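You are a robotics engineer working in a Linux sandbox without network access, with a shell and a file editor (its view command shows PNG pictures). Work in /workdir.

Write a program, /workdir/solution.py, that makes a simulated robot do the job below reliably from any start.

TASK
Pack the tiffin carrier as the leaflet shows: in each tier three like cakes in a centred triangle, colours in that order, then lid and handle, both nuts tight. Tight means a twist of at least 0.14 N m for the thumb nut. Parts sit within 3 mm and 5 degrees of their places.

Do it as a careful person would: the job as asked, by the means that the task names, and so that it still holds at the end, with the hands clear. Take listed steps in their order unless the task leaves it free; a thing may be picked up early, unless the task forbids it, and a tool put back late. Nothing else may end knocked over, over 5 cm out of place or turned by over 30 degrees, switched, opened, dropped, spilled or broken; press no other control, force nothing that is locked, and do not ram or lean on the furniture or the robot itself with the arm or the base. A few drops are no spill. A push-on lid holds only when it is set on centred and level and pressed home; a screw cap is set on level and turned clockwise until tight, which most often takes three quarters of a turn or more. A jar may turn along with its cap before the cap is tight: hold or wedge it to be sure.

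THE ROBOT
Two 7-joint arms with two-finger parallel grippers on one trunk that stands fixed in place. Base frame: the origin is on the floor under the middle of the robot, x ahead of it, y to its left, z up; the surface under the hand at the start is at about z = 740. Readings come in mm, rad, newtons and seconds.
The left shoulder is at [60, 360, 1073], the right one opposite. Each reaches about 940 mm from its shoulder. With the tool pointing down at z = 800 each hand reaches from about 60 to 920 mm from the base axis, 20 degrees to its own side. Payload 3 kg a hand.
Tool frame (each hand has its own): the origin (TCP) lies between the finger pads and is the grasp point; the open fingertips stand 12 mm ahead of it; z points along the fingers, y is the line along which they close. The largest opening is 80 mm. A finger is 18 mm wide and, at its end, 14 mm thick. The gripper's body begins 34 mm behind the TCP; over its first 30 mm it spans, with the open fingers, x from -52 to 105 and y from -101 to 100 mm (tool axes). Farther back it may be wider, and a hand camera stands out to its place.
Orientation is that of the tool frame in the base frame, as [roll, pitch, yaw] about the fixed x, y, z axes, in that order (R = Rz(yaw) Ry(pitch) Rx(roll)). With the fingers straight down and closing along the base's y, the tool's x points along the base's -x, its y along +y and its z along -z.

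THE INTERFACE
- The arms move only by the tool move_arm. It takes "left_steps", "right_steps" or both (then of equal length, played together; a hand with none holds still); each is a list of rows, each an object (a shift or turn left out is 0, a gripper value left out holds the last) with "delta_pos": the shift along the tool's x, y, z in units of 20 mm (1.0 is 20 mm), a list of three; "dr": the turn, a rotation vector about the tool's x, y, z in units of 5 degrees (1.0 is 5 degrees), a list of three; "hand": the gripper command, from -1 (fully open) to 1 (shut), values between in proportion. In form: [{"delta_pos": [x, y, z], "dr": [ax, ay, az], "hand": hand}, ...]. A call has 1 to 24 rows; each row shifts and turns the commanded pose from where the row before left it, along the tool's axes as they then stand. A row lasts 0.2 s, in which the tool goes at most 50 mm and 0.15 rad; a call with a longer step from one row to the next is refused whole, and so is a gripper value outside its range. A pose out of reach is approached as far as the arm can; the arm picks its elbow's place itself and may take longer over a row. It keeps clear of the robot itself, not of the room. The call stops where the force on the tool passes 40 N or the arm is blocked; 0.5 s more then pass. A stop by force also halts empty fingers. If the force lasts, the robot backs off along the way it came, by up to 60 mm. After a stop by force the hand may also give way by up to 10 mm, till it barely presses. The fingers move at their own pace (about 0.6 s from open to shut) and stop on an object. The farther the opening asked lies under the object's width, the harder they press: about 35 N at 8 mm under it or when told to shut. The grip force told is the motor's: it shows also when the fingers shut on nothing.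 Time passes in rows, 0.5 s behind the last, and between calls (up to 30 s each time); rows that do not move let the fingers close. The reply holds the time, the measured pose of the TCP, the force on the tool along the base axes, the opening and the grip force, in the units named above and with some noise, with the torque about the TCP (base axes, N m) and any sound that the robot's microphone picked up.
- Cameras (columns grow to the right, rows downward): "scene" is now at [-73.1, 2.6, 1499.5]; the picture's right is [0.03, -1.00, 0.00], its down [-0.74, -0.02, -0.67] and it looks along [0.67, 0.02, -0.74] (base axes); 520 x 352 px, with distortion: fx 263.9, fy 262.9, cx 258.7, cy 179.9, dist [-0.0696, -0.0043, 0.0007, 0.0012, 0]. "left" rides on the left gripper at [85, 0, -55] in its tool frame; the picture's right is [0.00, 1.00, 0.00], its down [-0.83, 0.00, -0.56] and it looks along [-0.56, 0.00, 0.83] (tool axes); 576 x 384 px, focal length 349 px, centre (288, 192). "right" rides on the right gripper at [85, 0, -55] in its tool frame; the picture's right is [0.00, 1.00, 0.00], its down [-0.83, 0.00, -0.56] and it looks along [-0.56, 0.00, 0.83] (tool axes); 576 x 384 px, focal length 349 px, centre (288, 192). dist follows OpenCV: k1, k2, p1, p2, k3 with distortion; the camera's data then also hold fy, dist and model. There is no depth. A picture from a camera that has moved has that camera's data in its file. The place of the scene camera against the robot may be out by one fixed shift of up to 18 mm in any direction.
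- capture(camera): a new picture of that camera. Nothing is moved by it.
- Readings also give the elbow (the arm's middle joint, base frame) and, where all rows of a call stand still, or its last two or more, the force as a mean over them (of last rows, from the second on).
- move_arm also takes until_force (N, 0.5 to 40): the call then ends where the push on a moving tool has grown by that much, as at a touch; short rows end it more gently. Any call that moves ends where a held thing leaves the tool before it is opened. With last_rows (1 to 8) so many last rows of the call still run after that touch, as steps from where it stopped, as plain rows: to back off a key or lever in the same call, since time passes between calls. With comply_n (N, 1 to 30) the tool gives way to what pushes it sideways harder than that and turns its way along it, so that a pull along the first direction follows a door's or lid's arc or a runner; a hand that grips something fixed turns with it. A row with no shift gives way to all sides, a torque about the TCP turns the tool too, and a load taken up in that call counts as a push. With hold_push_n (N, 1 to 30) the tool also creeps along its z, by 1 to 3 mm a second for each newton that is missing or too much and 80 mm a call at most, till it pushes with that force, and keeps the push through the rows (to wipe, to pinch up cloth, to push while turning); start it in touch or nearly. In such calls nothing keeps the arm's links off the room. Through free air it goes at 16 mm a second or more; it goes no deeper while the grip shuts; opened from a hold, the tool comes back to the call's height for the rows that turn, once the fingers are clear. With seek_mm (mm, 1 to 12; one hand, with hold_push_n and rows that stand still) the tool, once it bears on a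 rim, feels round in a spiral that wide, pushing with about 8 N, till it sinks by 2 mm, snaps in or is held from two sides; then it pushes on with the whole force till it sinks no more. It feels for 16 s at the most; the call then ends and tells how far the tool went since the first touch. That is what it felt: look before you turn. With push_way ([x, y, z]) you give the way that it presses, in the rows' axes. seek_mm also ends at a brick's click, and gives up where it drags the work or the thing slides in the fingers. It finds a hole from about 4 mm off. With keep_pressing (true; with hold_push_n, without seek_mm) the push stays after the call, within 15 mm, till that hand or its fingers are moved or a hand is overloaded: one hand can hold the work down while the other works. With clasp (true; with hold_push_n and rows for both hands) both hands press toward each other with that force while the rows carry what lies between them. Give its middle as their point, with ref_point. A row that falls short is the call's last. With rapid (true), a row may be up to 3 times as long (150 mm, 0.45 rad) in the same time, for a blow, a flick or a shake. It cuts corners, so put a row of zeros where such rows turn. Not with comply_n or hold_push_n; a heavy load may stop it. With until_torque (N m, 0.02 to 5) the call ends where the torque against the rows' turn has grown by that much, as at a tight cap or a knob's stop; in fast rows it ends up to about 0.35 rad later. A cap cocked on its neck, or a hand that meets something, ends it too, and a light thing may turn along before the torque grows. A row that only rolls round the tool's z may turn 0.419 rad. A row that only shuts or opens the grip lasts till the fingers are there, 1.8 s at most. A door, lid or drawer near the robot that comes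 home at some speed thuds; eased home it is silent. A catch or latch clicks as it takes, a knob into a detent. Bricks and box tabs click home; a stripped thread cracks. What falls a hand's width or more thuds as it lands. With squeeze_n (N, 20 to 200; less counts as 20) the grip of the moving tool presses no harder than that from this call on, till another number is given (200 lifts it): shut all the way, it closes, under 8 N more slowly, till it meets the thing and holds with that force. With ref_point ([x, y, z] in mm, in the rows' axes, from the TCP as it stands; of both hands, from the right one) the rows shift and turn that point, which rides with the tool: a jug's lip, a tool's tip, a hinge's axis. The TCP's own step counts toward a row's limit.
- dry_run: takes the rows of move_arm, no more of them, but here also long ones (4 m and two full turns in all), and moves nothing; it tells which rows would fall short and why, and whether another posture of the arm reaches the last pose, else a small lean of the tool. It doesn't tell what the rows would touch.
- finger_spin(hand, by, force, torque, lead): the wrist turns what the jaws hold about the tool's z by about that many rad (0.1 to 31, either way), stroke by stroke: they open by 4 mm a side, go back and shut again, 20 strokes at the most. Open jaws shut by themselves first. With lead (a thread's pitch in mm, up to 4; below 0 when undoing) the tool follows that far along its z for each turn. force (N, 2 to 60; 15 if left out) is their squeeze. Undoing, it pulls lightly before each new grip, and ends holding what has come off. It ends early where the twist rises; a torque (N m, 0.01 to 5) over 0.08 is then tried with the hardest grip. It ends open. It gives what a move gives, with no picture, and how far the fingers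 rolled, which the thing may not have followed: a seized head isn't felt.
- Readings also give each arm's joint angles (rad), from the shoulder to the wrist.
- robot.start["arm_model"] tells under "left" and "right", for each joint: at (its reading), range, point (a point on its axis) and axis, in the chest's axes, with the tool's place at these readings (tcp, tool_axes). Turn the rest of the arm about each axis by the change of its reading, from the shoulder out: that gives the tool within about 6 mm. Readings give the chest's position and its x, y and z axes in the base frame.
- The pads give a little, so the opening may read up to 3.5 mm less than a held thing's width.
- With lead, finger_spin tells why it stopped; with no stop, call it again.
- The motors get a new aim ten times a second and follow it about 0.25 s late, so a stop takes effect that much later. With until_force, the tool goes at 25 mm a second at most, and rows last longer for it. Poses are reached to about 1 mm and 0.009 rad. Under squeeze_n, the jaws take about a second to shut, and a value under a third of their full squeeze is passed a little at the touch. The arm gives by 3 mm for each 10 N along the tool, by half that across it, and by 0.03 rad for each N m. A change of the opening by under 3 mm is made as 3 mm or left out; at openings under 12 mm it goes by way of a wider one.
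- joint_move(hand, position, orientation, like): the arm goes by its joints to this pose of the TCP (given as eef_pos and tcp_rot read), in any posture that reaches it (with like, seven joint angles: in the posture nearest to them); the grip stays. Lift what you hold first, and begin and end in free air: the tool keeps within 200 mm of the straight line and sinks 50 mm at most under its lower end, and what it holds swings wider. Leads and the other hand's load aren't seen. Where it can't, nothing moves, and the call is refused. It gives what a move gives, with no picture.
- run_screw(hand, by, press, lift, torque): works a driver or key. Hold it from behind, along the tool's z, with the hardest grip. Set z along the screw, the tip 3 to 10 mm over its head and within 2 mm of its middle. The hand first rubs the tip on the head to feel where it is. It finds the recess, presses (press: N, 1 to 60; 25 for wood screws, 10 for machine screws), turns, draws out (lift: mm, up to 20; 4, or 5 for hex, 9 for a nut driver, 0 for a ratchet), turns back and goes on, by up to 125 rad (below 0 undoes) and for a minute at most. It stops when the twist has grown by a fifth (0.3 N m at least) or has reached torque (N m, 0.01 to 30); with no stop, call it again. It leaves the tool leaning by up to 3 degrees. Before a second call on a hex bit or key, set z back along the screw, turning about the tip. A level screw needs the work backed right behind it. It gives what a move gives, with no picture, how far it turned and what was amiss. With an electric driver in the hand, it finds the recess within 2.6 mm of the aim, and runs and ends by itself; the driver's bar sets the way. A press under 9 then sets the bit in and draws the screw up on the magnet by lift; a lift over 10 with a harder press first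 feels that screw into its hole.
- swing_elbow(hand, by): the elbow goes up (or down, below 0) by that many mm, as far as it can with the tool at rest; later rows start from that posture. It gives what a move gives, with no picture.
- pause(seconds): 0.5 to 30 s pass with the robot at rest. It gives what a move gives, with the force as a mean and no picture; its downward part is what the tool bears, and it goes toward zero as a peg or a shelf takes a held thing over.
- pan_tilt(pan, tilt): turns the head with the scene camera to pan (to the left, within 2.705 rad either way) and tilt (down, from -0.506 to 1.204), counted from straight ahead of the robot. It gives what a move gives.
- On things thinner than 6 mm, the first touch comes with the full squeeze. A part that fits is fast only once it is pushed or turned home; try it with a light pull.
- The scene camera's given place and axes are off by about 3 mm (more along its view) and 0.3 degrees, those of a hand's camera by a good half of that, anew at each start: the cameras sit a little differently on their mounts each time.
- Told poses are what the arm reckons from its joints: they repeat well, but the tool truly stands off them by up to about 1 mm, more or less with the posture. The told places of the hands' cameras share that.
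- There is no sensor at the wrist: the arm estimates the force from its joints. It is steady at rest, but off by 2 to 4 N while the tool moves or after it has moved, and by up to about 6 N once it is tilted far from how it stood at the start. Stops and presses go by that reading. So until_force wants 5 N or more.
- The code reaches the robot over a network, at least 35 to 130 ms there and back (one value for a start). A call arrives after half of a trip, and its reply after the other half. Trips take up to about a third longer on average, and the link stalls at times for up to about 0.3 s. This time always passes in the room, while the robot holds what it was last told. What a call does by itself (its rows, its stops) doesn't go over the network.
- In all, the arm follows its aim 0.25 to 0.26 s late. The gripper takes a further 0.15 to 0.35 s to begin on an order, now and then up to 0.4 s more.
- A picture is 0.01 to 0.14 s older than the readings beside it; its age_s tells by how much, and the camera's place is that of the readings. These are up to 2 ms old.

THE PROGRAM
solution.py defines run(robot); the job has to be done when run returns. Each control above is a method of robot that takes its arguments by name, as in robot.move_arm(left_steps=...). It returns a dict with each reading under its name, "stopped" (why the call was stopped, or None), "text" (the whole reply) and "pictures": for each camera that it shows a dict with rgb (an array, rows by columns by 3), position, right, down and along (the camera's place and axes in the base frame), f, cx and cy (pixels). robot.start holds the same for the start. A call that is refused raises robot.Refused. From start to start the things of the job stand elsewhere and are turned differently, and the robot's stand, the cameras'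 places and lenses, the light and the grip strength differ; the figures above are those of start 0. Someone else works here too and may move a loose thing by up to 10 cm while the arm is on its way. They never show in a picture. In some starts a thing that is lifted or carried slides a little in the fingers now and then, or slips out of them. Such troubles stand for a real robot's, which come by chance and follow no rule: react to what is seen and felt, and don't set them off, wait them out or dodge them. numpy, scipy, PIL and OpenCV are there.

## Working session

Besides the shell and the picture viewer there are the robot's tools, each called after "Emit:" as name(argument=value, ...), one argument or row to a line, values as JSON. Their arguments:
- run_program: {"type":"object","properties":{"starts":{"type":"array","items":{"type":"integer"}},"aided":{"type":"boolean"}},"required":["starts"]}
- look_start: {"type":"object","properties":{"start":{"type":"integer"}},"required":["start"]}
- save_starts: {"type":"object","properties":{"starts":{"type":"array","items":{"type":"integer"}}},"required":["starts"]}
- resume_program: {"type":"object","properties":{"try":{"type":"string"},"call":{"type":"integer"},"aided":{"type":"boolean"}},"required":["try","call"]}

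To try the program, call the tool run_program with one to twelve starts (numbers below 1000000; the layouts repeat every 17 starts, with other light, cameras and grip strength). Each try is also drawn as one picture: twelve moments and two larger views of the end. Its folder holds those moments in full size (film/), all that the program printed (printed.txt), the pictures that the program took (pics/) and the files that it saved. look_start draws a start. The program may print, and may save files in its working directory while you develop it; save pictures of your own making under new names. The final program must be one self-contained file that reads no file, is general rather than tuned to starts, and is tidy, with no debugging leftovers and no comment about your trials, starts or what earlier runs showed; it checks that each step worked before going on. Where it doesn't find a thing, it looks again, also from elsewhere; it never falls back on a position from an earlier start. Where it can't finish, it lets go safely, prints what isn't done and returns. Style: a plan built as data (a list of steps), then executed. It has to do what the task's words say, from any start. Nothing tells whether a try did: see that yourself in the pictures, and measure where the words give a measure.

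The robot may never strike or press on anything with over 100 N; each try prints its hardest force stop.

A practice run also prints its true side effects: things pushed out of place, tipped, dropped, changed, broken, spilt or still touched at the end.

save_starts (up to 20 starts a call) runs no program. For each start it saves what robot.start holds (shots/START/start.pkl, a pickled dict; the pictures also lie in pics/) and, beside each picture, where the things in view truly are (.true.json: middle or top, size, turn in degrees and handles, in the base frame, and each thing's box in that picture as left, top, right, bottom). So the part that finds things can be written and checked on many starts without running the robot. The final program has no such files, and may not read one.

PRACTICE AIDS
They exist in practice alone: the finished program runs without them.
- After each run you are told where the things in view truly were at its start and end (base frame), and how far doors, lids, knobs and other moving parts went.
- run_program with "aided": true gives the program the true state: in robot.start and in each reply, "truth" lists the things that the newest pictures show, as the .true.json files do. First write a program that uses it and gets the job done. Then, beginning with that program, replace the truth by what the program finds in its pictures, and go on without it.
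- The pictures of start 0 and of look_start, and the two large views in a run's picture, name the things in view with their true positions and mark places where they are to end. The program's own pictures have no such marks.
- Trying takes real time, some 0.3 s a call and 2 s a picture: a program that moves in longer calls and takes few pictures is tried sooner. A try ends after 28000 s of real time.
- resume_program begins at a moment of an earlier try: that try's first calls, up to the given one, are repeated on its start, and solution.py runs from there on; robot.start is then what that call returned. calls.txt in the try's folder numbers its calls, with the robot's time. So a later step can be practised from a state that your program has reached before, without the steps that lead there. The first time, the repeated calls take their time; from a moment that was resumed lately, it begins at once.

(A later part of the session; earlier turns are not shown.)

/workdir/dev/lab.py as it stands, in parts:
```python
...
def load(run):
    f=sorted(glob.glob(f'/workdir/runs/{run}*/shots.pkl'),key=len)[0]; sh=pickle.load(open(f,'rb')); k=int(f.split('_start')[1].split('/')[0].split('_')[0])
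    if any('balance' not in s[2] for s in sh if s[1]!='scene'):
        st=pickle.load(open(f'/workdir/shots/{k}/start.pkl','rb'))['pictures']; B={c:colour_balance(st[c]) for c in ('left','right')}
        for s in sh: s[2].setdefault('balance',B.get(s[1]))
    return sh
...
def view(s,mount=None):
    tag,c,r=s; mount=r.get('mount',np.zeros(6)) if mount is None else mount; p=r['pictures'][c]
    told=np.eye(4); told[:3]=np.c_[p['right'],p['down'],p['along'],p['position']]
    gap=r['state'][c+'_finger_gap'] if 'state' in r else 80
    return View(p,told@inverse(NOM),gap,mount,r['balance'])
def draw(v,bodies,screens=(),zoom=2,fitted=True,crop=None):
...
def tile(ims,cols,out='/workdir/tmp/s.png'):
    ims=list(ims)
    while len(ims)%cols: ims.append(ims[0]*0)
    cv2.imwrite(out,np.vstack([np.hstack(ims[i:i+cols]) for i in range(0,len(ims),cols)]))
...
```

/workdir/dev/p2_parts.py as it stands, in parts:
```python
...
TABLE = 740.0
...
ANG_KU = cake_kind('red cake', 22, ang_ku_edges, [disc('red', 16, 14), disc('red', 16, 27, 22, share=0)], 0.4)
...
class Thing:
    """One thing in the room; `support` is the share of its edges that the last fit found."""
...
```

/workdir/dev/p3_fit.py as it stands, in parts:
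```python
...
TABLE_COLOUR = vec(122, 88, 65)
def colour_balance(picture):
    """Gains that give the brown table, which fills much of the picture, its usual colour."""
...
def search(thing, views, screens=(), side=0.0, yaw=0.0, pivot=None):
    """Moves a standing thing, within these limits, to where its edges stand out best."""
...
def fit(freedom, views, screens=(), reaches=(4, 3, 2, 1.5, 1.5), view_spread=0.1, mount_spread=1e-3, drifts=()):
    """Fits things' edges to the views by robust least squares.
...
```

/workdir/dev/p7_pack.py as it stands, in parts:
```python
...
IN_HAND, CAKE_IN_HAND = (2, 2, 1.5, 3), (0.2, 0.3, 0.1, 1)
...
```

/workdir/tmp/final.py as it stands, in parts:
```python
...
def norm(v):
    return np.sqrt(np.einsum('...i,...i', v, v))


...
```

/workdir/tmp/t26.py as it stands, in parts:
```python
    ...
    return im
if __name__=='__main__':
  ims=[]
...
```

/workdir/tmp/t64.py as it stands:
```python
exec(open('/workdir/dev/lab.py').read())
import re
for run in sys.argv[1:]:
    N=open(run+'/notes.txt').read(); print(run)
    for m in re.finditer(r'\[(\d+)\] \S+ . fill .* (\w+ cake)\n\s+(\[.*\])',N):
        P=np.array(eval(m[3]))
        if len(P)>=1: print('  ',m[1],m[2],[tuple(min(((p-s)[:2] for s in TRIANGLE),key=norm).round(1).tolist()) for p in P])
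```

Emit:
run_program(
  starts=[135,136,137,138,139,140,141,145,147,149,150,151],
)

```text
start 135: the program ran to its end; ended at 1873 s after 854 calls; force stops 0; side effects: none; picture: runs/071_start135/film.png
truly, at the start (base frame, mm): tiffin frame middle [602.0, 39.0, 830.0], turned -86.0 degrees; tiffin tier middle [655.0, 278.0, 763.0], turned -113.0 degrees; ang ku cake middle [737.0, -30.0, 751.0], turned -54.0 degrees; ang ku cake middle [518.0, -226.0, 757.0], turned 19.0 degrees; ang ku cake middle [545.0, -499.0, 751.0], turned -48.0 degrees; tiffin tier middle [685.0, -176.0, 763.0], turned 104.0 degrees; pandan cup cake middle [537.0, -290.0, 757.0], turned 164.0 degrees; pandan cup cake middle [612.0, -407.0, 751.0], turned 73.0 degrees; pandan cup cake middle [474.0, -79.0, 757.0], turned 119.0 degrees; tiffin tier middle [435.0, 445.0, 763.0], turned 15.0 degrees; apam cake middle [398.0, -397.0, 757.0], turned 41.0 degrees; apam cake middle [376.0, -63.0, 753.0], turned -58.0 degrees; apam cake middle [656.0, -332.0, 753.0], turned 41.0 degrees; tiffin lid middle [474.0, 246.0, 755.0], turned -88.0 degrees; tiffin handle middle [445.0, 67.0, 762.0], turned 50.0 degrees; thumb nut middle [813.0, 286.0, 747.0], turned -99.0 degrees
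truly, at the end (base frame, mm): tiffin frame middle [582.0, 41.0, 830.0], turned -87.0 degrees; tiffin tier middle [581.0, 41.0, 771.0], turned -87.0 degrees; tiffin tier middle [582.0, 42.0, 813.0], turned 93.0 degrees; tiffin tier middle [582.0, 40.0, 855.0], turned -87.0 degrees; tiffin lid middle [583.0, 41.0, 889.0], turned -105.0 degrees; tiffin handle middle [581.0, 41.0, 926.0], turned 94.0 degrees; thumb nut middle [586.0, -38.0, 917.0], turned -158.0 degrees; thumb nut middle [577.0, 120.0, 917.0], turned 43.0 degrees
The carrier is packed.

start 136: the program ran to its end; ended at 1683 s after 792 calls; force stops 0; side effects: none; picture: runs/071_start136/film.png
truly, at the start (base frame, mm): tiffin frame middle [643.0, 101.0, 830.0], turned -92.0 degrees; tiffin tier middle [695.0, 310.0, 763.0], turned -78.0 degrees; ang ku cake middle [422.0, 40.0, 751.0], turned -162.0 degrees; ang ku cake middle [785.0, -260.0, 751.0], turned -114.0 degrees; ang ku cake middle [414.0, -215.0, 751.0], turned -58.0 degrees; tiffin tier middle [718.0, -113.0, 763.0], turned -94.0 degrees; pandan cup cake middle [573.0, -229.0, 757.0], turned -112.0 degrees; pandan cup cake middle [417.0, -132.0, 751.0], turned 4.0 degrees; pandan cup cake middle [685.0, -339.0, 751.0], turned 87.0 degrees; tiffin tier middle [828.0, 552.0, 763.0], turned -171.0 degrees; apam cake middle [416.0, 145.0, 753.0], turned 149.0 degrees; apam cake middle [717.0, -273.0, 753.0], turned 84.0 degrees; apam cake middle [537.0, -60.0, 759.0], turned -111.0 degrees; tiffin lid middle [493.0, 315.0, 755.0], turned -117.0 degrees; tiffin handle middle [503.0, 95.0, 762.0], turned -110.0 degrees; thumb nut middle [859.0, 350.0, 747.0], turned 42.0 degrees
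truly, at the end (base frame, mm): tiffin frame middle [643.0, 100.0, 830.0], turned -93.0 degrees; tiffin tier middle [643.0, 99.0, 771.0], turned -93.0 degrees; tiffin tier middle [644.0, 100.0, 813.0], turned -93.0 degrees; tiffin tier middle [644.0, 101.0, 855.0], turned 87.0 degrees; tiffin lid middle [644.0, 102.0, 889.0], turned -140.0 degrees; tiffin handle middle [645.0, 100.0, 926.0], turned -93.0 degrees; thumb nut middle [648.0, 179.0, 917.0], turned -4.0 degrees; thumb nut middle [639.0, 21.0, 917.0], turned 128.0 degrees
The carrier is packed.

start 137: the program ran to its end; ended at 1777 s after 797 calls; force stops 0; side effects: none; picture: runs/071_start137/film.png
truly, at the start (base frame, mm): tiffin frame middle [671.0, 48.0, 830.0], turned -77.0 degrees; tiffin tier middle [687.0, 249.0, 763.0], turned 178.0 degrees; ang ku cake middle [559.0, -221.0, 757.0], turned -50.0 degrees; ang ku cake middle [836.0, -362.0, 751.0], turned -113.0 degrees; ang ku cake middle [713.0, -333.0, 751.0], turned -42.0 degrees; tiffin tier middle [726.0, -187.0, 763.0], turned 30.0 degrees; pandan cup cake middle [485.0, -227.0, 757.0], turned -2.0 degrees; pandan cup cake middle [798.0, -46.0, 751.0], turned -70.0 degrees; pandan cup cake middle [467.0, -339.0, 757.0], turned 141.0 degrees; tiffin tier middle [739.0, 509.0, 763.0], turned -29.0 degrees; apam cake middle [463.0, 119.0, 753.0], turned 110.0 degrees; apam cake middle [512.0, -457.0, 753.0], turned 128.0 degrees; apam cake middle [719.0, -426.0, 753.0], turned -77.0 degrees; tiffin lid middle [502.0, 284.0, 755.0], turned -81.0 degrees; tiffin handle middle [528.0, 42.0, 762.0], turned -82.0 degrees; thumb nut middle [735.0, 348.0, 747.0], turned 106.0 degrees
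truly, at the end (base frame, mm): tiffin frame middle [628.0, 86.0, 830.0], turned -79.0 degrees; tiffin tier middle [629.0, 86.0, 771.0], turned 101.0 degrees; tiffin tier middle [628.0, 87.0, 813.0], turned 101.0 degrees; tiffin tier middle [629.0, 86.0, 855.0], turned -79.0 degrees; tiffin lid middle [629.0, 86.0, 889.0], turned -99.0 degrees; tiffin handle middle [628.0, 86.0, 926.0], turned -78.0 degrees; thumb nut middle [613.0, 163.0, 917.0], turned 75.0 degrees; thumb nut middle [644.0, 8.0, 917.0], turned 47.0 degrees
The carrier is packed.

start 138: the program ran to its end; ended at 1935 s after 883 calls; force stops 0; side effects: none; picture: runs/071_start138/film.png
truly, at the start (base frame, mm): tiffin frame middle [677.0, -11.0, 830.0], turned -90.0 degrees; tiffin tier middle [809.0, 202.0, 763.0], turned -93.0 degrees; ang ku cake middle [820.0, -49.0, 751.0], turned 128.0 degrees; ang ku cake middle [586.0, -247.0, 757.0], turned 162.0 degrees; ang ku cake middle [466.0, -213.0, 751.0], turned -148.0 degrees; tiffin tier middle [835.0, -278.0, 763.0], turned 91.0 degrees; pandan cup cake middle [715.0, -228.0, 751.0], turned 158.0 degrees; pandan cup cake middle [704.0, -155.0, 751.0], turned -8.0 degrees; pandan cup cake middle [479.0, -372.0, 751.0], turned 136.0 degrees; tiffin tier middle [574.0, 405.0, 763.0], turned -34.0 degrees; apam cake middle [494.0, -12.0, 753.0], turned 30.0 degrees; apam cake middle [574.0, -354.0, 759.0], turned -90.0 degrees; tiffin lid middle [579.0, 209.0, 755.0], turned -80.0 degrees; tiffin handle middle [579.0, -13.0, 762.0], turned -93.0 degrees; thumb nut middle [863.0, 337.0, 747.0], turned 151.0 degrees; thumb nut middle [795.0, -153.0, 747.0], turned -27.0 degrees
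truly, at the end (base frame, mm): tiffin frame middle [592.0, 4.0, 830.0], turned -71.0 degrees; tiffin tier middle [593.0, 3.0, 771.0], turned -71.0 degrees; tiffin tier middle [592.0, 3.0, 813.0], turned 109.0 degrees; tiffin tier middle [592.0, 4.0, 855.0], turned -72.0 degrees; tiffin lid middle [592.0, 4.0, 889.0], turned -81.0 degrees; tiffin handle middle [590.0, 5.0, 926.0], turned -71.0 degrees; thumb nut middle [617.0, -71.0, 917.0], turned 127.0 degrees; thumb nut middle [567.0, 79.0, 917.0], turned -3.0 degrees
The carrier is packed.

start 139: the program ran to its end; ended at 1108 s after 619 calls; force stops 0; side effects: none; picture: runs/071_start139/film.png
truly, at the start (base frame, mm): tiffin frame middle [761.0, 91.0, 830.0], turned -88.0 degrees; tiffin tier middle [811.0, 325.0, 763.0], turned 4.0 degrees; ang ku cake middle [525.0, -186.0, 751.0], turned -134.0 degrees; ang ku cake middle [540.0, -92.0, 754.0], turned 90.0 degrees; ang ku cake middle [609.0, -64.0, 757.0], turned 110.0 degrees; tiffin tier middle [850.0, -154.0, 763.0], turned -7.0 degrees; pandan cup cake middle [809.0, -271.0, 751.0], turned 151.0 degrees; pandan cup cake middle [872.0, 21.0, 751.0], turned -144.0 degrees; pandan cup cake middle [603.0, -175.0, 757.0], turned -107.0 degrees; tiffin tier middle [788.0, 557.0, 763.0], turned -101.0 degrees; apam cake middle [601.0, -343.0, 759.0], turned 25.0 degrees; apam cake middle [547.0, 71.0, 753.0], turned -128.0 degrees; apam cake middle [757.0, -377.0, 753.0], turned -94.0 degrees; tiffin lid middle [600.0, 304.0, 755.0], turned -79.0 degrees; tiffin handle middle [616.0, 95.0, 762.0], turned -89.0 degrees; thumb nut middle [898.0, 168.0, 747.0], turned 61.0 degrees
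truly, at the end (base frame, mm): tiffin frame middle [761.0, 91.0, 830.0], turned -88.0 degrees; tiffin tier middle [811.0, 325.0, 763.0], turned 4.0 degrees; ang ku cake middle [525.0, -186.0, 751.0], turned -134.0 degrees; ang ku cake middle [540.0, -92.0, 754.0], turned 90.0 degrees; ang ku cake middle [609.0, -64.0, 757.0], turned 110.0 degrees; tiffin tier middle [850.0, -154.0, 763.0], turned -7.0 degrees; pandan cup cake middle [809.0, -271.0, 751.0], turned 151.0 degrees; pandan cup cake middle [872.0, 21.0, 751.0], turned -144.0 degrees; pandan cup cake middle [603.0, -175.0, 757.0], turned -107.0 degrees; tiffin tier middle [788.0, 557.0, 763.0], turned -101.0 degrees; apam cake middle [601.0, -343.0, 759.0], turned 25.0 degrees; apam cake middle [547.0, 71.0, 753.0], turned -128.0 degrees; apam cake middle [757.0, -377.0, 753.0], turned -94.0 degrees; tiffin lid middle [600.0, 304.0, 755.0], turned -79.0 degrees; tiffin handle middle [616.0, 95.0, 762.0], turned -89.0 degrees; thumb nut middle [898.0, 168.0, 747.0], turned 61.0 degrees
find the parts: not found: leaflet, frame, lid, handle, green tier, cream tier, thumb nut, green cake, yellow cake
find the parts: not found: leaflet, frame, lid, handle, green tier, cream tier, thumb nut, green cake, yellow cake
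find the parts: not found: leaflet, frame, lid, handle, green tier, cream tier, thumb nut, green cake, yellow cake
find the parts: not found: leaflet, frame, lid, handle, green tier, cream tier, thumb nut, green cake, yellow cake
find the parts: not found: leaflet, frame, lid, handle, green tier, cream tier, thumb nut, green cake, yellow cake
find the parts: not found: leaflet, frame, lid, handle, green tier, cream tier, thumb nut, green cake, yellow cake
find the parts: not found: leaflet, frame, lid, handle, green tier, cream tier, thumb nut, green cake, yellow cake
find the parts: not found: leaflet, frame, lid, handle, green tier, cream tier, thumb nut, green cake, yellow cake
find the parts: not found: leaflet, frame, lid, handle, green tier, cream tier, thumb nut, green cake, yellow cake
find the parts: not found: leaflet, frame, lid, handle, green tier, cream tier, thumb nut, green cake, yellow cake
Not done: find the parts, gauge the hand cameras, stand the frame within reach, green tier onto the rods, three red cakes, pink tier onto the rods, three green cakes, cream tier onto the rods, three yellow cakes, lid, handle, first thumb nut, second thumb nut

start 140: the program ran to its end; ended at 2229 s after 1034 calls; force stops 0; side effects: none; picture: runs/071_start140/film.png
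truly, at the start (base frame, mm): tiffin frame middle [676.0, -6.0, 830.0], turned -89.0 degrees; tiffin tier middle [721.0, 197.0, 763.0], turned -84.0 degrees; ang ku cake middle [503.0, 63.0, 751.0], turned 6.0 degrees; ang ku cake middle [603.0, -373.0, 757.0], turned 85.0 degrees; ang ku cake middle [514.0, -457.0, 755.0], turned 28.0 degrees; tiffin tier middle [750.0, -215.0, 763.0], turned -98.0 degrees; pandan cup cake middle [854.0, -466.0, 751.0], turned -83.0 degrees; pandan cup cake middle [833.0, 16.0, 751.0], turned 0.0 degrees; pandan cup cake middle [469.0, -381.0, 751.0], turned -46.0 degrees; tiffin tier middle [596.0, 472.0, 763.0], turned 117.0 degrees; apam cake middle [891.0, -298.0, 753.0], turned 83.0 degrees; apam cake middle [556.0, -272.0, 759.0], turned -90.0 degrees; apam cake middle [646.0, -501.0, 753.0], turned 157.0 degrees; tiffin lid middle [548.0, 224.0, 755.0], turned 78.0 degrees; tiffin handle middle [569.0, 37.0, 762.0], turned -80.0 degrees; thumb nut middle [895.0, 336.0, 747.0], turned 43.0 degrees
truly, at the end (base frame, mm): tiffin frame middle [554.0, -7.0, 830.0], turned -91.0 degrees; tiffin tier middle [554.0, -7.0, 771.0], turned -91.0 degrees; tiffin tier middle [555.0, -7.0, 813.0], turned -92.0 degrees; tiffin tier middle [554.0, -8.0, 855.0], turned 88.0 degrees; tiffin lid middle [554.0, -10.0, 889.0], turned 57.0 degrees; tiffin handle middle [554.0, -9.0, 926.0], turned -91.0 degrees; thumb nut middle [552.0, -86.0, 917.0], turned -89.0 degrees; thumb nut middle [556.0, 72.0, 917.0], turned -19.0 degrees
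first thumb nut: the right arm stopped short: stopped in row 4 (right hand): the held thing left the tool; the commanded pose is now the measured one
The carrier is packed.

start 141: the program ran to its end; ended at 2202 s after 1022 calls; force stops 0; side effects: none; picture: runs/071_start141/film.png
truly, at the start (base frame, mm): tiffin frame middle [653.0, 120.0, 830.0], turned 180.0 degrees; tiffin tier middle [726.0, 321.0, 763.0], turned -86.0 degrees; ang ku cake middle [667.0, -325.0, 751.0], turned 134.0 degrees; ang ku cake middle [448.0, 138.0, 751.0], turned -92.0 degrees; ang ku cake middle [447.0, 30.0, 751.0], turned -4.0 degrees; tiffin tier middle [829.0, -245.0, 763.0], turned -66.0 degrees; pandan cup cake middle [530.0, -311.0, 757.0], turned 79.0 degrees; pandan cup cake middle [466.0, -322.0, 757.0], turned 115.0 degrees; pandan cup cake middle [554.0, -185.0, 757.0], turned 33.0 degrees; tiffin tier middle [606.0, 537.0, 763.0], turned -172.0 degrees; apam cake middle [648.0, -403.0, 753.0], turned 129.0 degrees; apam cake middle [410.0, -140.0, 753.0], turned -100.0 degrees; apam cake middle [571.0, -26.0, 759.0], turned -141.0 degrees; tiffin lid middle [534.0, 345.0, 755.0], turned -70.0 degrees; tiffin handle middle [517.0, 118.0, 762.0], turned -91.0 degrees; thumb nut middle [766.0, 497.0, 747.0], turned -115.0 degrees
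truly, at the end (base frame, mm): tiffin frame middle [611.0, 120.0, 830.0], turned 178.0 degrees; tiffin tier middle [611.0, 121.0, 771.0], turned 178.0 degrees; tiffin tier middle [612.0, 121.0, 813.0], turned 178.0 degrees; tiffin tier middle [611.0, 121.0, 855.0], turned 178.0 degrees; tiffin lid middle [612.0, 121.0, 889.0], turned -93.0 degrees; tiffin handle middle [612.0, 120.0, 926.0], turned -1.0 degrees; thumb nut middle [532.0, 123.0, 917.0], turned -104.0 degrees; thumb nut middle [690.0, 118.0, 917.0], turned 69.0 degrees
lid: the left arm stopped short: stopped in row 4 (left hand): the held thing left the tool; the commanded pose is now the measured one
lid: the left arm stopped short: stopped in row 1 (left hand): the held thing left the tool; the commanded pose is now the measured one
second thumb nut: the left arm stopped short: stopped in row 4 (left hand): the held thing left the tool; the commanded pose is now the measured one
The carrier is packed.

start 145: the program ran to its end; ended at 2259 s after 1006 calls; force stops 0; side effects: none; picture: runs/071_start145/film.png
truly, at the start (base frame, mm): tiffin frame middle [673.0, 144.0, 830.0], turned -88.0 degrees; tiffin tier middle [769.0, 387.0, 763.0], turned -73.0 degrees; ang ku cake middle [817.0, 166.0, 751.0], turned 42.0 degrees; ang ku cake middle [472.0, -9.0, 751.0], turned 99.0 degrees; ang ku cake middle [669.0, -240.0, 751.0], turned -160.0 degrees; tiffin tier middle [790.0, -78.0, 763.0], turned -169.0 degrees; pandan cup cake middle [482.0, 216.0, 751.0], turned -25.0 degrees; pandan cup cake middle [495.0, 80.0, 751.0], turned -129.0 degrees; pandan cup cake middle [483.0, -231.0, 751.0], turned 157.0 degrees; tiffin tier middle [662.0, 607.0, 763.0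], turned 99.0 degrees; apam cake middle [590.0, -289.0, 759.0], turned -54.0 degrees; apam cake middle [518.0, -292.0, 759.0], turned -109.0 degrees; apam cake middle [729.0, -221.0, 753.0], turned -81.0 degrees; tiffin lid middle [573.0, 365.0, 755.0], turned -86.0 degrees; tiffin handle middle [559.0, 165.0, 762.0], turned -96.0 degrees; thumb nut middle [876.0, 101.0, 747.0], turned 21.0 degrees
truly, at the end (base frame, mm): tiffin frame middle [614.0, 124.0, 830.0], turned -45.0 degrees; tiffin tier middle [615.0, 125.0, 771.0], turned -45.0 degrees; tiffin tier middle [614.0, 124.0, 813.0], turned 135.0 degrees; tiffin tier middle [615.0, 124.0, 855.0], turned 135.0 degrees; tiffin lid middle [615.0, 123.0, 889.0], turned -120.0 degrees; tiffin handle middle [615.0, 124.0, 926.0], turned 136.0 degrees; thumb nut middle [671.0, 69.0, 917.0], turned 31.0 degrees; thumb nut middle [558.0, 180.0, 917.0], turned -17.0 degrees
The carrier is packed.

start 147: the program ran to its end; ended at 1907 s after 887 calls; force stops 0; side effects: none; picture: runs/071_start147/film.png
truly, at the start (base frame, mm): tiffin frame middle [639.0, -57.0, 830.0], turned -91.0 degrees; tiffin tier middle [768.0, 210.0, 763.0], turned 90.0 degrees; ang ku cake middle [445.0, -286.0, 755.0], turned -8.0 degrees; ang ku cake middle [430.0, -2.0, 751.0], turned -1.0 degrees; ang ku cake middle [728.0, -198.0, 751.0], turned 82.0 degrees; tiffin tier middle [723.0, -439.0, 763.0], turned 3.0 degrees; pandan cup cake middle [809.0, -195.0, 751.0], turned 70.0 degrees; pandan cup cake middle [533.0, -182.0, 757.0], turned 5.0 degrees; pandan cup cake middle [420.0, -422.0, 751.0], turned 118.0 degrees; tiffin tier middle [553.0, 379.0, 763.0], turned 48.0 degrees; apam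 cake middle [467.0, -101.0, 753.0], turned -95.0 degrees; apam cake middle [605.0, -327.0, 756.0], turned 150.0 degrees; apam cake middle [429.0, -203.0, 753.0], turned 108.0 degrees; tiffin lid middle [523.0, 176.0, 755.0], turned -94.0 degrees; tiffin handle middle [531.0, -15.0, 762.0], turned -86.0 degrees; thumb nut middle [640.0, 125.0, 747.0], turned -40.0 degrees
truly, at the end (base frame, mm): tiffin frame middle [640.0, -17.0, 830.0], turned -92.0 degrees; tiffin tier middle [640.0, -18.0, 771.0], turned 88.0 degrees; tiffin tier middle [640.0, -17.0, 813.0], turned 88.0 degrees; tiffin tier middle [640.0, -17.0, 855.0], turned 88.0 degrees; tiffin lid middle [640.0, -17.0, 889.0], turned -106.0 degrees; tiffin handle middle [640.0, -16.0, 926.0], turned -92.0 degrees; thumb nut middle [642.0, 62.0, 917.0], turned -54.0 degrees; thumb nut middle [637.0, -96.0, 917.0], turned 142.0 degrees; kuih board middle [525.0, -335.0, 743.0], turned -90.0 degrees
The carrier is packed.

start 149: the program ran to its end; ended at 1764 s after 803 calls; force stops 0; side effects: none; picture: runs/071_start149/film.png
truly, at the start (base frame, mm): tiffin frame middle [750.0, 130.0, 830.0], turned -179.0 degrees; tiffin tier middle [781.0, 323.0, 763.0], turned -86.0 degrees; ang ku cake middle [483.0, 74.0, 751.0], turned 177.0 degrees; ang ku cake middle [627.0, -106.0, 757.0], turned -165.0 degrees; ang ku cake middle [679.0, -290.0, 751.0], turned -52.0 degrees; tiffin tier middle [761.0, -131.0, 763.0], turned -98.0 degrees; pandan cup cake middle [679.0, 17.0, 751.0], turned -172.0 degrees; pandan cup cake middle [490.0, 148.0, 751.0], turned 47.0 degrees; pandan cup cake middle [846.0, -340.0, 751.0], turned 103.0 degrees; tiffin tier middle [612.0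, 556.0, 763.0], turned -134.0 degrees; apam cake middle [554.0, -46.0, 759.0], turned -139.0 degrees; apam cake middle [450.0, -292.0, 753.0], turned 45.0 degrees; apam cake middle [523.0, -326.0, 759.0], turned -106.0 degrees; tiffin lid middle [586.0, 341.0, 755.0], turned 33.0 degrees; tiffin handle middle [586.0, 143.0, 762.0], turned -75.0 degrees; thumb nut middle [773.0, 552.0, 747.0], turned -30.0 degrees
truly, at the end (base frame, mm): tiffin frame middle [608.0, 131.0, 830.0], turned -134.0 degrees; tiffin tier middle [608.0, 132.0, 771.0], turned 45.0 degrees; tiffin tier middle [608.0, 131.0, 813.0], turned -135.0 degrees; tiffin tier middle [609.0, 130.0, 855.0], turned 45.0 degrees; tiffin lid middle [609.0, 130.0, 889.0], turned 18.0 degrees; tiffin handle middle [608.0, 131.0, 926.0], turned -134.0 degrees; thumb nut middle [664.0, 187.0, 917.0], turned -132.0 degrees; thumb nut middle [553.0, 75.0, 917.0], turned -106.0 degrees
The carrier is packed.

start 150: the program ran to its end; ended at 1830 s after 854 calls; force stops 0; side effects: none; picture: runs/071_start150/film.png
truly, at the start (base frame, mm): tiffin frame middle [721.0, 43.0, 830.0], turned 89.0 degrees; tiffin tier middle [755.0, 272.0, 763.0], turned -81.0 degrees; ang ku cake middle [492.0, -349.0, 757.0], turned -92.0 degrees; ang ku cake middle [628.0, -413.0, 751.0], turned -25.0 degrees; ang ku cake middle [518.0, -10.0, 751.0], turned 36.0 degrees; tiffin tier middle [748.0, -128.0, 763.0], turned 180.0 degrees; pandan cup cake middle [702.0, -273.0, 751.0], turned -6.0 degrees; pandan cup cake middle [611.0, -274.0, 751.0], turned 146.0 degrees; pandan cup cake middle [431.0, -146.0, 751.0], turned 72.0 degrees; tiffin tier middle [536.0, 531.0, 763.0],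 turned 128.0 degrees; apam cake middle [428.0, 6.0, 753.0], turned -111.0 degrees; apam cake middle [517.0, -445.0, 753.0], turned -88.0 degrees; apam cake middle [810.0, -229.0, 753.0], turned 100.0 degrees; tiffin lid middle [518.0, 219.0, 755.0], turned 21.0 degrees; tiffin handle middle [522.0, 65.0, 762.0], turned -3.0 degrees; thumb nut middle [685.0, 463.0, 747.0], turned 72.0 degrees
truly, at the end (base frame, mm): tiffin frame middle [681.0, 43.0, 830.0], turned 87.0 degrees; tiffin tier middle [682.0, 44.0, 771.0], turned -93.0 degrees; tiffin tier middle [682.0, 43.0, 813.0], turned -93.0 degrees; tiffin tier middle [681.0, 44.0, 855.0], turned 87.0 degrees; tiffin lid middle [681.0, 43.0, 889.0], turned 8.0 degrees; tiffin handle middle [681.0, 43.0, 926.0], turned 88.0 degrees; thumb nut middle [685.0, 121.0, 917.0], turned 20.0 degrees; thumb nut middle [678.0, -36.0, 917.0], turned 106.0 degrees
The carrier is packed.

start 151: the program ran to its end; ended at 2284 s after 1139 calls; force stops 0; side effects: none; picture: runs/071_start151/film.png
truly, at the start (base frame, mm): tiffin frame middle [740.0, 0.0, 830.0], turned -90.0 degrees; tiffin tier middle [823.0, 194.0, 763.0], turned 165.0 degrees; ang ku cake middle [860.0, -105.0, 751.0], turned 153.0 degrees; ang ku cake middle [544.0, -36.0, 751.0], turned -144.0 degrees; ang ku cake middle [529.0, -129.0, 751.0], turned -88.0 degrees; tiffin tier middle [838.0, -275.0, 763.0], turned -98.0 degrees; pandan cup cake middle [772.0, -140.0, 751.0], turned 100.0 degrees; pandan cup cake middle [590.0, -449.0, 756.0], turned -21.0 degrees; pandan cup cake middle [708.0, -459.0, 754.0], turned -119.0 degrees; tiffin tier middle [713.0, 437.0, 763.0], turned -42.0 degrees; apam cake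 middle [661.0, -163.0, 759.0], turned -55.0 degrees; apam cake middle [518.0, -194.0, 753.0], turned 67.0 degrees; apam cake middle [657.0, -282.0, 759.0], turned 88.0 degrees; tiffin lid middle [604.0, 230.0, 755.0], turned -91.0 degrees; tiffin handle middle [624.0, 51.0, 762.0], turned -77.0 degrees; thumb nut middle [874.0, 340.0, 747.0], turned -157.0 degrees
truly, at the end (base frame, mm): tiffin frame middle [679.0, 41.0, 830.0], turned -90.0 degrees; tiffin tier middle [679.0, 41.0, 771.0], turned 90.0 degrees; tiffin tier middle [679.0, 42.0, 813.0], turned -90.0 degrees; tiffin tier middle [680.0, 42.0, 855.0], turned -90.0 degrees; tiffin lid middle [680.0, 42.0, 889.0], turned -141.0 degrees; tiffin handle middle [680.0, 42.0, 926.0], turned 91.0 degrees; thumb nut middle [680.0, -38.0, 917.0], turned 62.0 degrees; thumb nut middle [679.0, 120.0, 917.0], turned 131.0 degrees
three red cakes: no arm can pack the red cake
second thumb nut: the left arm stopped short: stopped in row 3 (left hand): the held thing left the tool; the commanded pose is now the measured one
The carrier is packed.
```

```bash
cd /workdir; cat > tmp/t116.py <<'EOF'
exec(open('/workdir/dev/lab.py').read())
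sh=load('071_start139')
ims=[]
for k in (0,2,4,6):
    s=sh[k]; r=s[2]; raw=r['pictures'][s[1]]['rgb']; print(k,s[1],r['balance'],raw.reshape(-1,3).mean(0))
    ims.append(raw[::-1,::-1,::-1].copy())
f=sorted(glob.glob('/workdir/runs/071_start139/pics/000*png')); print(f)
for n in f:
    if 'scene' not in n: ims.append(cv2.imread(n)[::-1,::-1].copy())
tile([cv2.resize(i,None,fx=.75,fy=.75,interpolation=cv2.INTER_AREA) for i in ims],3)
EOF
python3 tmp/t116.py; ls runs/071_start139/pics | head -5
```

```text
0 left [0.62 0.55 0.49] [178.8  134.61 108.06]
2 left [0.62 0.55 0.49] [172.35 129.51  99.37]
4 right [1.1  1.04 1.02] [128.44 121.59 104.25]
6 right [1.1  1.04 1.02] [116.67 106.21  84.35]
['/workdir/runs/071_start139/pics/000_left.png', '/workdir/runs/071_start139/pics/000_right.png', '/workdir/runs/071_start139/pics/000_scene.png']
000_left.json
000_left.png
000_right.json
000_right.png
000_scene.json
```

View /workdir/tmp/s.png

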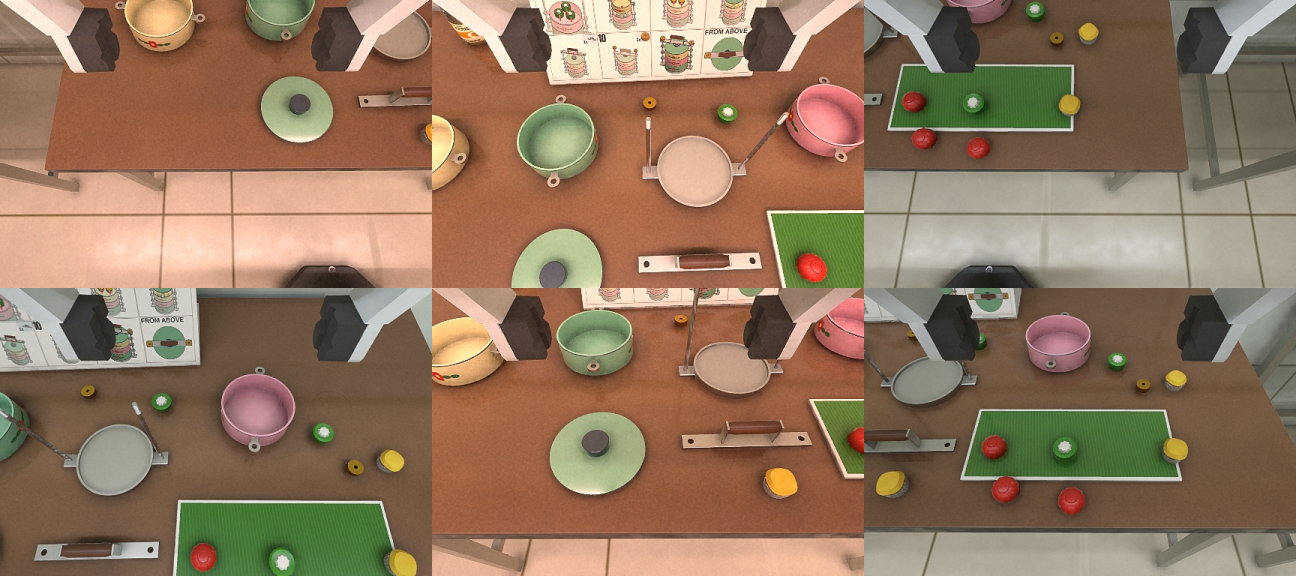

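Emit:
save_starts(
  starts=[200,201,202,203,204,205,206,207,208,209,210,211,212,213,214,215,216,217,218,219],
)

```text
shots/200: start.pkl, pics/000_scene.true.json, pics/000_right.true.json, pics/000_left.true.json
shots/201: start.pkl, pics/000_scene.true.json, pics/000_right.true.json, pics/000_left.true.json
shots/202: start.pkl, pics/000_scene.true.json, pics/000_right.true.json, pics/000_left.true.json
shots/203: start.pkl, pics/000_scene.true.json, pics/000_right.true.json, pics/000_left.true.json
shots/204: start.pkl, pics/000_scene.true.json, pics/000_right.true.json, pics/000_left.true.json
shots/205: start.pkl, pics/000_scene.true.json, pics/000_right.true.json, pics/000_left.true.json
shots/206: start.pkl, pics/000_scene.true.json, pics/000_right.true.json, pics/000_left.true.json
shots/207: start.pkl, pics/000_scene.true.json, pics/000_right.true.json, pics/000_left.true.json
shots/208: start.pkl, pics/000_scene.true.json, pics/000_right.true.json, pics/000_left.true.json
shots/209: start.pkl, pics/000_scene.true.json, pics/000_right.true.json, pics/000_left.true.json
shots/210: start.pkl, pics/000_scene.true.json, pics/000_right.true.json, pics/000_left.true.json
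shots/211: start.pkl, pics/000_scene.true.json, pics/000_right.true.json, pics/000_left.true.json
shots/212: start.pkl, pics/000_scene.true.json, pics/000_right.true.json, pics/000_left.true.json
shots/213: start.pkl, pics/000_scene.true.json, pics/000_right.true.json, pics/000_left.true.json
shots/214: start.pkl, pics/000_scene.true.json, pics/000_right.true.json, pics/000_left.true.json
shots/215: start.pkl, pics/000_scene.true.json, pics/000_right.true.json, pics/000_left.true.json
shots/216: start.pkl, pics/000_scene.true.json, pics/000_right.true.json, pics/000_left.true.json
shots/217: start.pkl, pics/000_scene.true.json, pics/000_right.true.json, pics/000_left.true.json
shots/218: start.pkl, pics/000_scene.true.json, pics/000_right.true.json, pics/000_left.true.json
shots/219: start.pkl, pics/000_scene.true.json, pics/000_right.true.json, pics/000_left.true.json
```

```bash
cd /workdir; ls shots | tr '\n' ' '; python3 tmp/t64.py runs/071_start151 | head -8; python3 tmp/t110.py 071 | cut -c1-150 | head -16; grep -n "TROUBLE" -B8 runs/071_start151/notes.txt | head -24 | cut -c1-170
```

```text
0 1 10 11 12 13 14 15 16 2 200 201 202 203 204 205 206 207 208 209 210 211 212 213 214 215 216 217 218 219 3 4 5 6 7 8 9 runs/071_start151
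   47 red cake [(-0.9, 2.0)]
   61 red cake [(-0.9, 2.0)]
   68 red cake [(-0.9, 2.0), (0.1, 0.9)]
   90 red cake [(-1.2, 1.9), (-0.1, 0.6), (-0.2, -0.2)]
   105 green cake [(-0.0, -0.8)]
   115 green cake [(-0.0, -0.8), (0.2, 0.2)]
   125 green cake [(-0.0, -0.8), (0.2, 0.2), (0.6, -0.6)]
99
red 33 dz mean -0.67 sd 0.50 big [] ex 0.06 sd 0.62  ey 0.20 sd 0.39 slope [0.6  0.46] corr 0.48
    tilt 0 15 ex 0.06 sd 0.56 dz -0.48
    tilt 7 18 ex 0.06 sd 0.67 dz -0.83
green 33 dz mean -0.48 sd 0.37 big [] ex 0.35 sd 0.54  ey 0.10 sd 0.30 slope [0.43 0.56] corr 0.30
    tilt 0 14 ex 0.29 sd 0.40 dz -0.58
    tilt 7 19 ex 0.40 sd 0.61 dz -0.40
yellow 33 dz mean -0.11 sd 0.48 big [] ex 0.44 sd 0.62  ey 0.05 sd 0.38 slope [0.64 0.52] corr 0.49
    tilt 0 28 ex 0.50 sd 0.63 dz -0.10
    tilt 7 5 ex 0.16 sd 0.48 dz -0.19
071_start151 45 red n1 tilt 7 gap 34.0 hold x -2.3 z 18.8 dz 0.4 -2.1  err x -1.6 y 0.7 tot 2.2
071_start137 110 yellow n2 tilt 0 gap 35.0 hold x -0.1 z 21.8 dz 0.2 0.4  err x 1.6 y -0.0 tot 2.1
071_start135 103 yellow n1 tilt 0 gap 34.6 hold x -0.7 z 22.0 dz -0.0 0.3  err x 1.3 y 0.1 tot 1.4
071_start147 78 green n1 tilt 7 gap 35.1 hold x -2.4 z 22.6 dz 0.2 0.1  err x 1.1 y 0.1 tot 1.4
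071_start149 82 green n2 tilt 7 gap 35.1 hold x -2.1 z 22.4 dz 0.2 0.5  err x 0.7 y -0.0 tot 1.4
071_start145 89 green n1 tilt 7 gap 35.3 hold x 2.3 z 23.4 dz -0.2 -0.3  err x 0.9 y 0.0 tot 1.3
57-        green tier [679.85  41.71 747.95] yaw -88.3 in hand [16.63 -0.39 78.78] tilt 0.2 sup 0.98/252
58-[45] 394s l seated gap 34.0 grip 0.9 Fz 1.0 [-0.26 26.36 10.38]
59-[47] 405s l carrier gap 79.9 grip 0.0 Fz 0.4 frame [680.45  42.27 740.  ] yaw -88.5  tilt 0.2 sup 0.84/436
60-        green tier [680.05  41.99 748.15] yaw -88.2  tilt 0.2 sup 0.96/720
61-        red cake [708.05  43.73 755.95] yaw -88.3  tilt 0.0 sup 1.00/138
62-[47] 405s l fill gap 79.9 grip 0.0 Fz 0.4 red cake
63-        [[-0.9, 28.0, 7.8]]
64-        1
65:TROUBLE 404.9 no arm can pack the red cake
--
449-        the twist at the wrist rose to the torque asked for
450-[181] 1834s l nut gap 41.1 grip 0.1 Fz 0.3 thumb nut [678.94 122.06 909.77] yaw -88.3 in hand [-0.83  1.45 60.03] tilt 0.2 sup 0.97/148
451-        handle [680.51  43.9  903.52] yaw -88.8 in hand [-42.77 -64.48  66.86] tilt 0.9 sup 0.92/308
452-[181] 1834s l staging gap 41.1 grip 0.1 Fz 0.3 thumb nut [875.11 341.83 740.  ] yaw -0.0  tilt 0.0 sup 1.00/152
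453-[184] 1847s l under gap 44.0 grip 0.1 Fz 0.1 thumb nut [875.51 341.66 740.  ] yaw -0.0 in hand [26.36 -1.37 63.91] tilt 0.0 sup 1.00/152
454-        thumb nut [875.33 341.88 740.05] yaw 0.0 in hand [26.6  -1.31 63.75] tilt 0.0 sup 1.00/76
455-[184] 1854s l taken gap 25.2 grip 38.3 Fz -0.8 thumb nut [875.45 341.75 740.  ] yaw -0.0 in hand [ 4.87  0.08 17.21] tilt 0.0 sup 1.00/152
456-        14.08
457:TROUBLE 1856.2 the left arm stopped short: stopped in row 3 (left hand): the held thing left the tool; the commanded pose is now the measured one
```

```bash
cd /workdir; sed -n 44,58p runs/071_start151/notes.txt | cut -c1-150; cat > tmp/t117.py <<'EOF'
exec(open('/workdir/dev/lab.py').read())
sh=load('071_start151'); ims=[]
for k in (44,45):
    s=sh[k]; v=view(s); held=[t for t in s[2]['things'] if t[3]][0]; t=Thing(ANG_KU,held[1])
    ims.append(draw(v,[t],crop=400)); fit({t:CAKE_IN_HAND},[v]); ims.append(draw(v,[t],crop=400))
tile(ims,4)
EOF
python3 tmp/t117.py
```

```text
[43] 349s l under gap 51.4 grip 0.2 Fz 0.7 red cake [545.4  -34.21 740.  ] yaw 0.0 in hand [-7.01  0.04 70.27] tilt 0.0 sup 1.00/216
        red cake [545.27 -34.34 740.6 ] yaw -0.0 in hand [-7.08 -0.07 69.66] tilt 0.0 sup 1.00/72
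[43] 375s l taken gap 34.0 grip 1.1 Fz 1.2 red cake [545.29 -34.14 740.  ] yaw -0.0 in hand [-2.32  0.17 18.76] tilt 0.0 sup 1.00/216
        30.10
[44] 382s l sight gap 34.0 grip 1.3 Fz -0.1 red cake [705.83  43.69 937.8 ] yaw 102.0 in hand [-2.32  0.   18.76] tilt 0.3 sup 1.00/216
        red cake [705.74  43.54 937.38] yaw 102.0 in hand [-2.28 -0.15 19.19] tilt 0.3 sup 0.43/26
        red cake [706.26  43.73 940.43] yaw 102.0 in hand [-2.42  0.01 16.1 ] tilt 0.3 sup 0.75/43
[44] 382s l carrier gap 34.0 grip 1.3 Fz -0.1 frame [680.48  42.07 740.11] yaw -88.4  tilt 0.2 sup 0.88/246
        green tier [680.1   42.02 748.28] yaw -88.3  tilt 0.2 sup 0.99/329
[45] 386s l sight gap 34.0 grip 0.9 Fz 1.4 red cake [706.19  42.93 807.93] yaw 101.4 in hand [-2.42  0.01 16.1 ] tilt 0.2 sup 1.00/216
        red cake [706.08  43.1  807.35] yaw 101.4 in hand [-2.38  0.18 16.69] tilt 0.2 sup 0.60/35
        red cake [706.21  43.04 806.49] yaw 101.4 in hand [-2.61  0.13 17.53] tilt 0.2 sup 0.66/39
[45] 386s l carrier gap 34.0 grip 0.9 Fz 1.4 frame [680.51  42.22 740.16] yaw -88.7 in hand [15.05  0.15 86.44] tilt 0.2 sup 0.72/23
        green tier [679.85  41.71 747.95] yaw -88.3 in hand [16.63 -0.39 78.78] tilt 0.2 sup 0.98/252
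[45] 394s l seated gap 34.0 grip 0.9 Fz 1.0 [-0.26 26.36 10.38]
```

View /workdir/tmp/s.png

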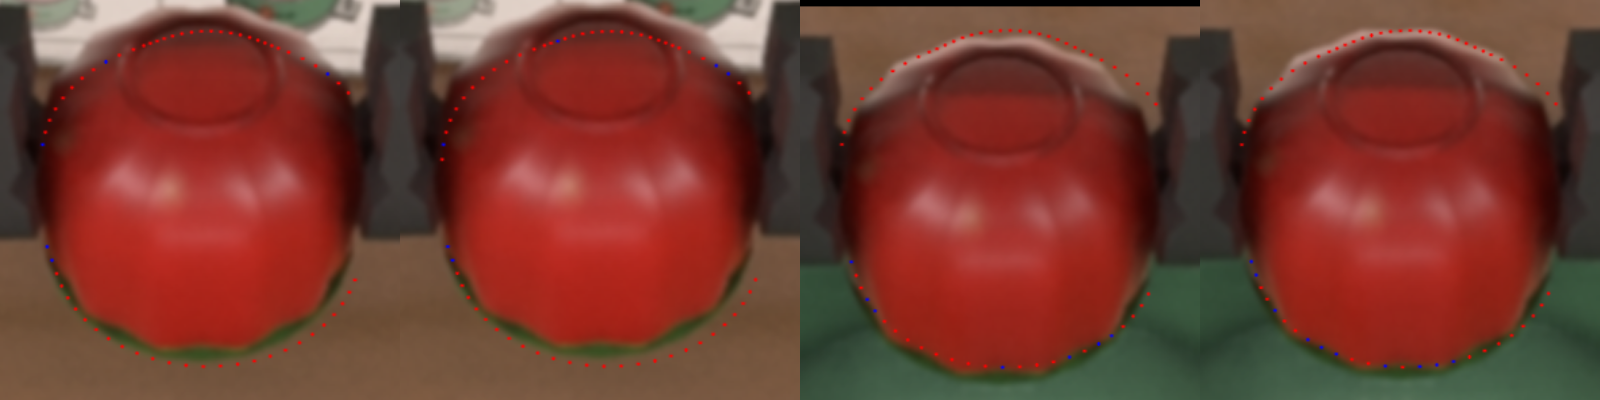

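```bash
cd /workdir; cat > tmp/t118.py <<'EOF'
import re,glob,numpy as np
V=lambda s:np.array([float(x) for x in s.split()])
n=0
for f in sorted(glob.glob('/workdir/runs/*/notes.txt')):
    N=re.split(r'\n(?=\[\d+\] |TROUBLE)',open(f).read()); slips=open(f).read().count('held thing left')
    for e in N:
        if ' sight ' in e and 'cake' in e:
            h=[V(x) for x in re.findall(r'in hand \[(.*?)\]',e)]
            if len(h)==3:
                n+=1
                if abs(h[2][2]-h[0][2])>2.3: print(f.split('/')[-2],e[:5],re.search(r'(\w+) cake',e)[1],'dz %.1f'%(h[2][2]-h[0][2]),re.findall(r'sup (\S+)',e)[1:],'slips in run',slips)
print(n)
EOF
python3 tmp/t118.py; cat > tmp/t119.py <<'EOF'
exec(open('/workdir/dev/lab.py').read())
import json
def new_balance(picture):
    pixels = cv2.blur(picture['rgb'], (4, 4)) + 1.0
    grid = np.array([(x, y, TABLE) for x in range(500, 850, 5) for y in range(-520, 560, 5)]) - picture['position']
    local = grid @ np.c_[picture['right'], picture['down'], picture['along']]
    columns, rows = (local[:, :2] / local[:, 2:] * picture['f'] + (picture['cx'], picture['cy'])).astype(int).T
    inside = (0 <= rows) & (rows < pixels.shape[0]) & (0 <= columns) & (columns < pixels.shape[1])
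    tones = np.log(pixels[rows[inside], columns[inside]])
    tones = tones[tones[:, 0] > tones[:, 1]]
    features = np.c_[tones[:, ::2] - tones[:, 1:2], tones[:, 1] / 3]
    tree = cKDTree(features)
    usual = features[tree.query_ball_point(features, 0.1, return_length=True).argmax()]
    near = norm(features - usual) < 0.15
    return TABLE_COLOUR / np.exp(np.median(tones[near], 0)), near.sum(), inside.sum()
def pics():
    seen=set()
    for f in sorted(glob.glob('/workdir/runs/*/pics/000_left.json')+glob.glob('/workdir/shots/*/pics/000_left.json')):
        k=int(f.split('/')[-3].split('start')[-1].split('_')[0])
        if k in seen: continue
        seen.add(k)
        for side in ('left','right'):
            g=f.replace('left',side); p=json.load(open(g)); p['rgb']=cv2.imread(g.replace('.json','.png'))[...,::-1].copy(); yield k,side,p
if __name__=='__main__':
    R=[]
    for k,side,p in pics():
        a=colour_balance(p); b,n,m=new_balance(p); R.append((k,side=='left',*np.log(b[::2]/b[1]),b[1],*np.log(a/b),n,n/m))
    R=np.array(R); print(len(R)); print('min',R[:,2:].min(0)); print('max',R[:,2:].max(0)); print('sd',R[:,2:].std(0)); print('mean',R[:,2:].mean(0))
    print(R[np.argsort(-np.abs(R[:,5:8]).max(1))[:8]])
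EOF
cat runs/071_start139/pics/000_left.json; python3 tmp/t119.py
```

```text
030_start4 [62]  green dz -13.4 ['0.48/50', '0.38/24'] slips in run 0
032_start3 [93]  green dz -10.8 ['0.60/64', '0.32/26'] slips in run 0
032_start3 [99]  green dz -8.2 ['0.59/63', '0.28/27'] slips in run 0
044_start22 [40]  red dz -2.4 ['0.88/49', '0.84/47'] slips in run 0
045_start41 [43]  red dz -2.4 ['0.69/38', '0.71/39'] slips in run 0
045_start46 [41]  red dz -2.3 ['0.74/37', '0.74/37'] slips in run 0
045_start46 [69]  green dz -2.8 ['0.65/69', '0.65/69'] slips in run 0
045_start46 [89]  yellow dz -3.0 ['0.76/31', '0.77/30'] slips in run 0
052_start21 [72]  green dz -11.7 ['0.53/54', '0.35/21'] slips in run 0
052_start21 [73]  green dz -6.0 ['0.56/57', '0.27/26'] slips in run 0
052_start26 [132] green dz -6.8 ['0.44/46', '0.18/19'] slips in run 1
052_start46 [46]  red dz -2.4 ['0.78/43', '0.78/43'] slips in run 0
059_start30 [104] green dz -2.4 ['0.71/78', '0.72/79'] slips in run 0
059_start30 [110] green dz -9.9 ['0.69/75', '0.34/33'] slips in run 0
059_start30 [131] yellow dz -2.8 ['0.77/43', '0.67/33'] slips in run 0
059_start32 [82]  green dz -5.9 ['0.55/58', '0.31/31'] slips in run 0
059_start55 [117] yellow dz 2.5 ['0.91/52', '0.91/52'] slips in run 1
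062_start27 [10]  red dz -3.3 ['0.54/29', '0.61/34'] slips in run 0
063_start33 [17]  red dz -3.4 ['0.87/53', '0.85/52'] slips in run 0
063_start33 [31]  yellow dz 2.4 ['0.60/29', '0.61/35'] slips in run 0
063_start33 [52]  red dz -3.3 ['0.85/56', '0.85/56'] slips in run 0
063_start33 [65]  yellow dz 3.3 ['0.63/32', '0.60/33'] slips in run 0
064_start105 [154] green dz -7.5 ['0.63/73', '0.32/38'] slips in run 2
064_start107 [93]  green dz -6.7 ['0.56/64', '0.38/41'] slips in run 0
067_start115 [137] yellow dz -2.5 ['0.60/33', '0.60/33'] slips in run 2
067_start117 [87]  green dz -6.3 ['0.64/72', '0.37/43'] slips in run 0
068_start123 [82]  green dz -9.1 ['0.69/77', '0.23/19'] slips in run 1
068_start128 [82]  red dz 2.8 ['0.66/43', '0.58/39'] slips in run 0
068_start134 [99]  green dz -6.8 ['0.63/70', '0.37/42'] slips in run 0
071_start145 [88]  green dz -5.8 ['0.61/70', '0.37/42'] slips in run 0
071_start149 [73]  green dz -5.0 ['0.75/85', '0.34/39'] slips in run 0
071_start151 [44]  red dz -2.7 ['0.43/26', '0.75/43'] slips in run 1
1333
{"position": [418.8, 235.4, 1056.3], "right": [-0.0036, 1.0, -0.0], "down": [0.8276, 0.0029, 0.5613], "along": [0.5613, 0.0019, -0.8276], "f": 348.6, "cx": 288.0, "cy": 192.0, "age_s": 0.051}224
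min [  -0.16   -0.08    0.72   -0.24   -0.52   -0.72 3119.      0.45]
max [   0.17    0.16    1.35    0.05    0.05    0.04 7357.      0.82]
sd [  0.04   0.04   0.09   0.02   0.04   0.05 868.1    0.07]
mean [   0.04    0.04    0.96   -0.01   -0.01   -0.01 5249.41    0.65]
[[ 139.      1.     -0.16    0.08    0.93   -0.24   -0.52   -0.72 5798.      0.65]
 [   2.      0.      0.08   -0.03    0.89   -0.08   -0.07   -0.08 5058.      0.57]
 [ 128.      1.      0.05    0.04    0.92   -0.06   -0.05   -0.04 4991.      0.67]
 [ 107.      1.      0.09   -0.01    0.86   -0.06   -0.05   -0.04 5670.      0.65]
 [  28.      0.      0.01    0.08    1.09    0.04    0.05    0.04 5052.      0.69]
 [ 208.      0.      0.05   -0.01    0.85   -0.05   -0.05   -0.04 4835.      0.56]
 [  22.      1.      0.07   -0.      0.95   -0.05   -0.04   -0.04 4719.      0.62]
 [ 214.      0.     -0.02    0.08    0.81    0.05    0.03    0.03 4992.      0.77]]
```

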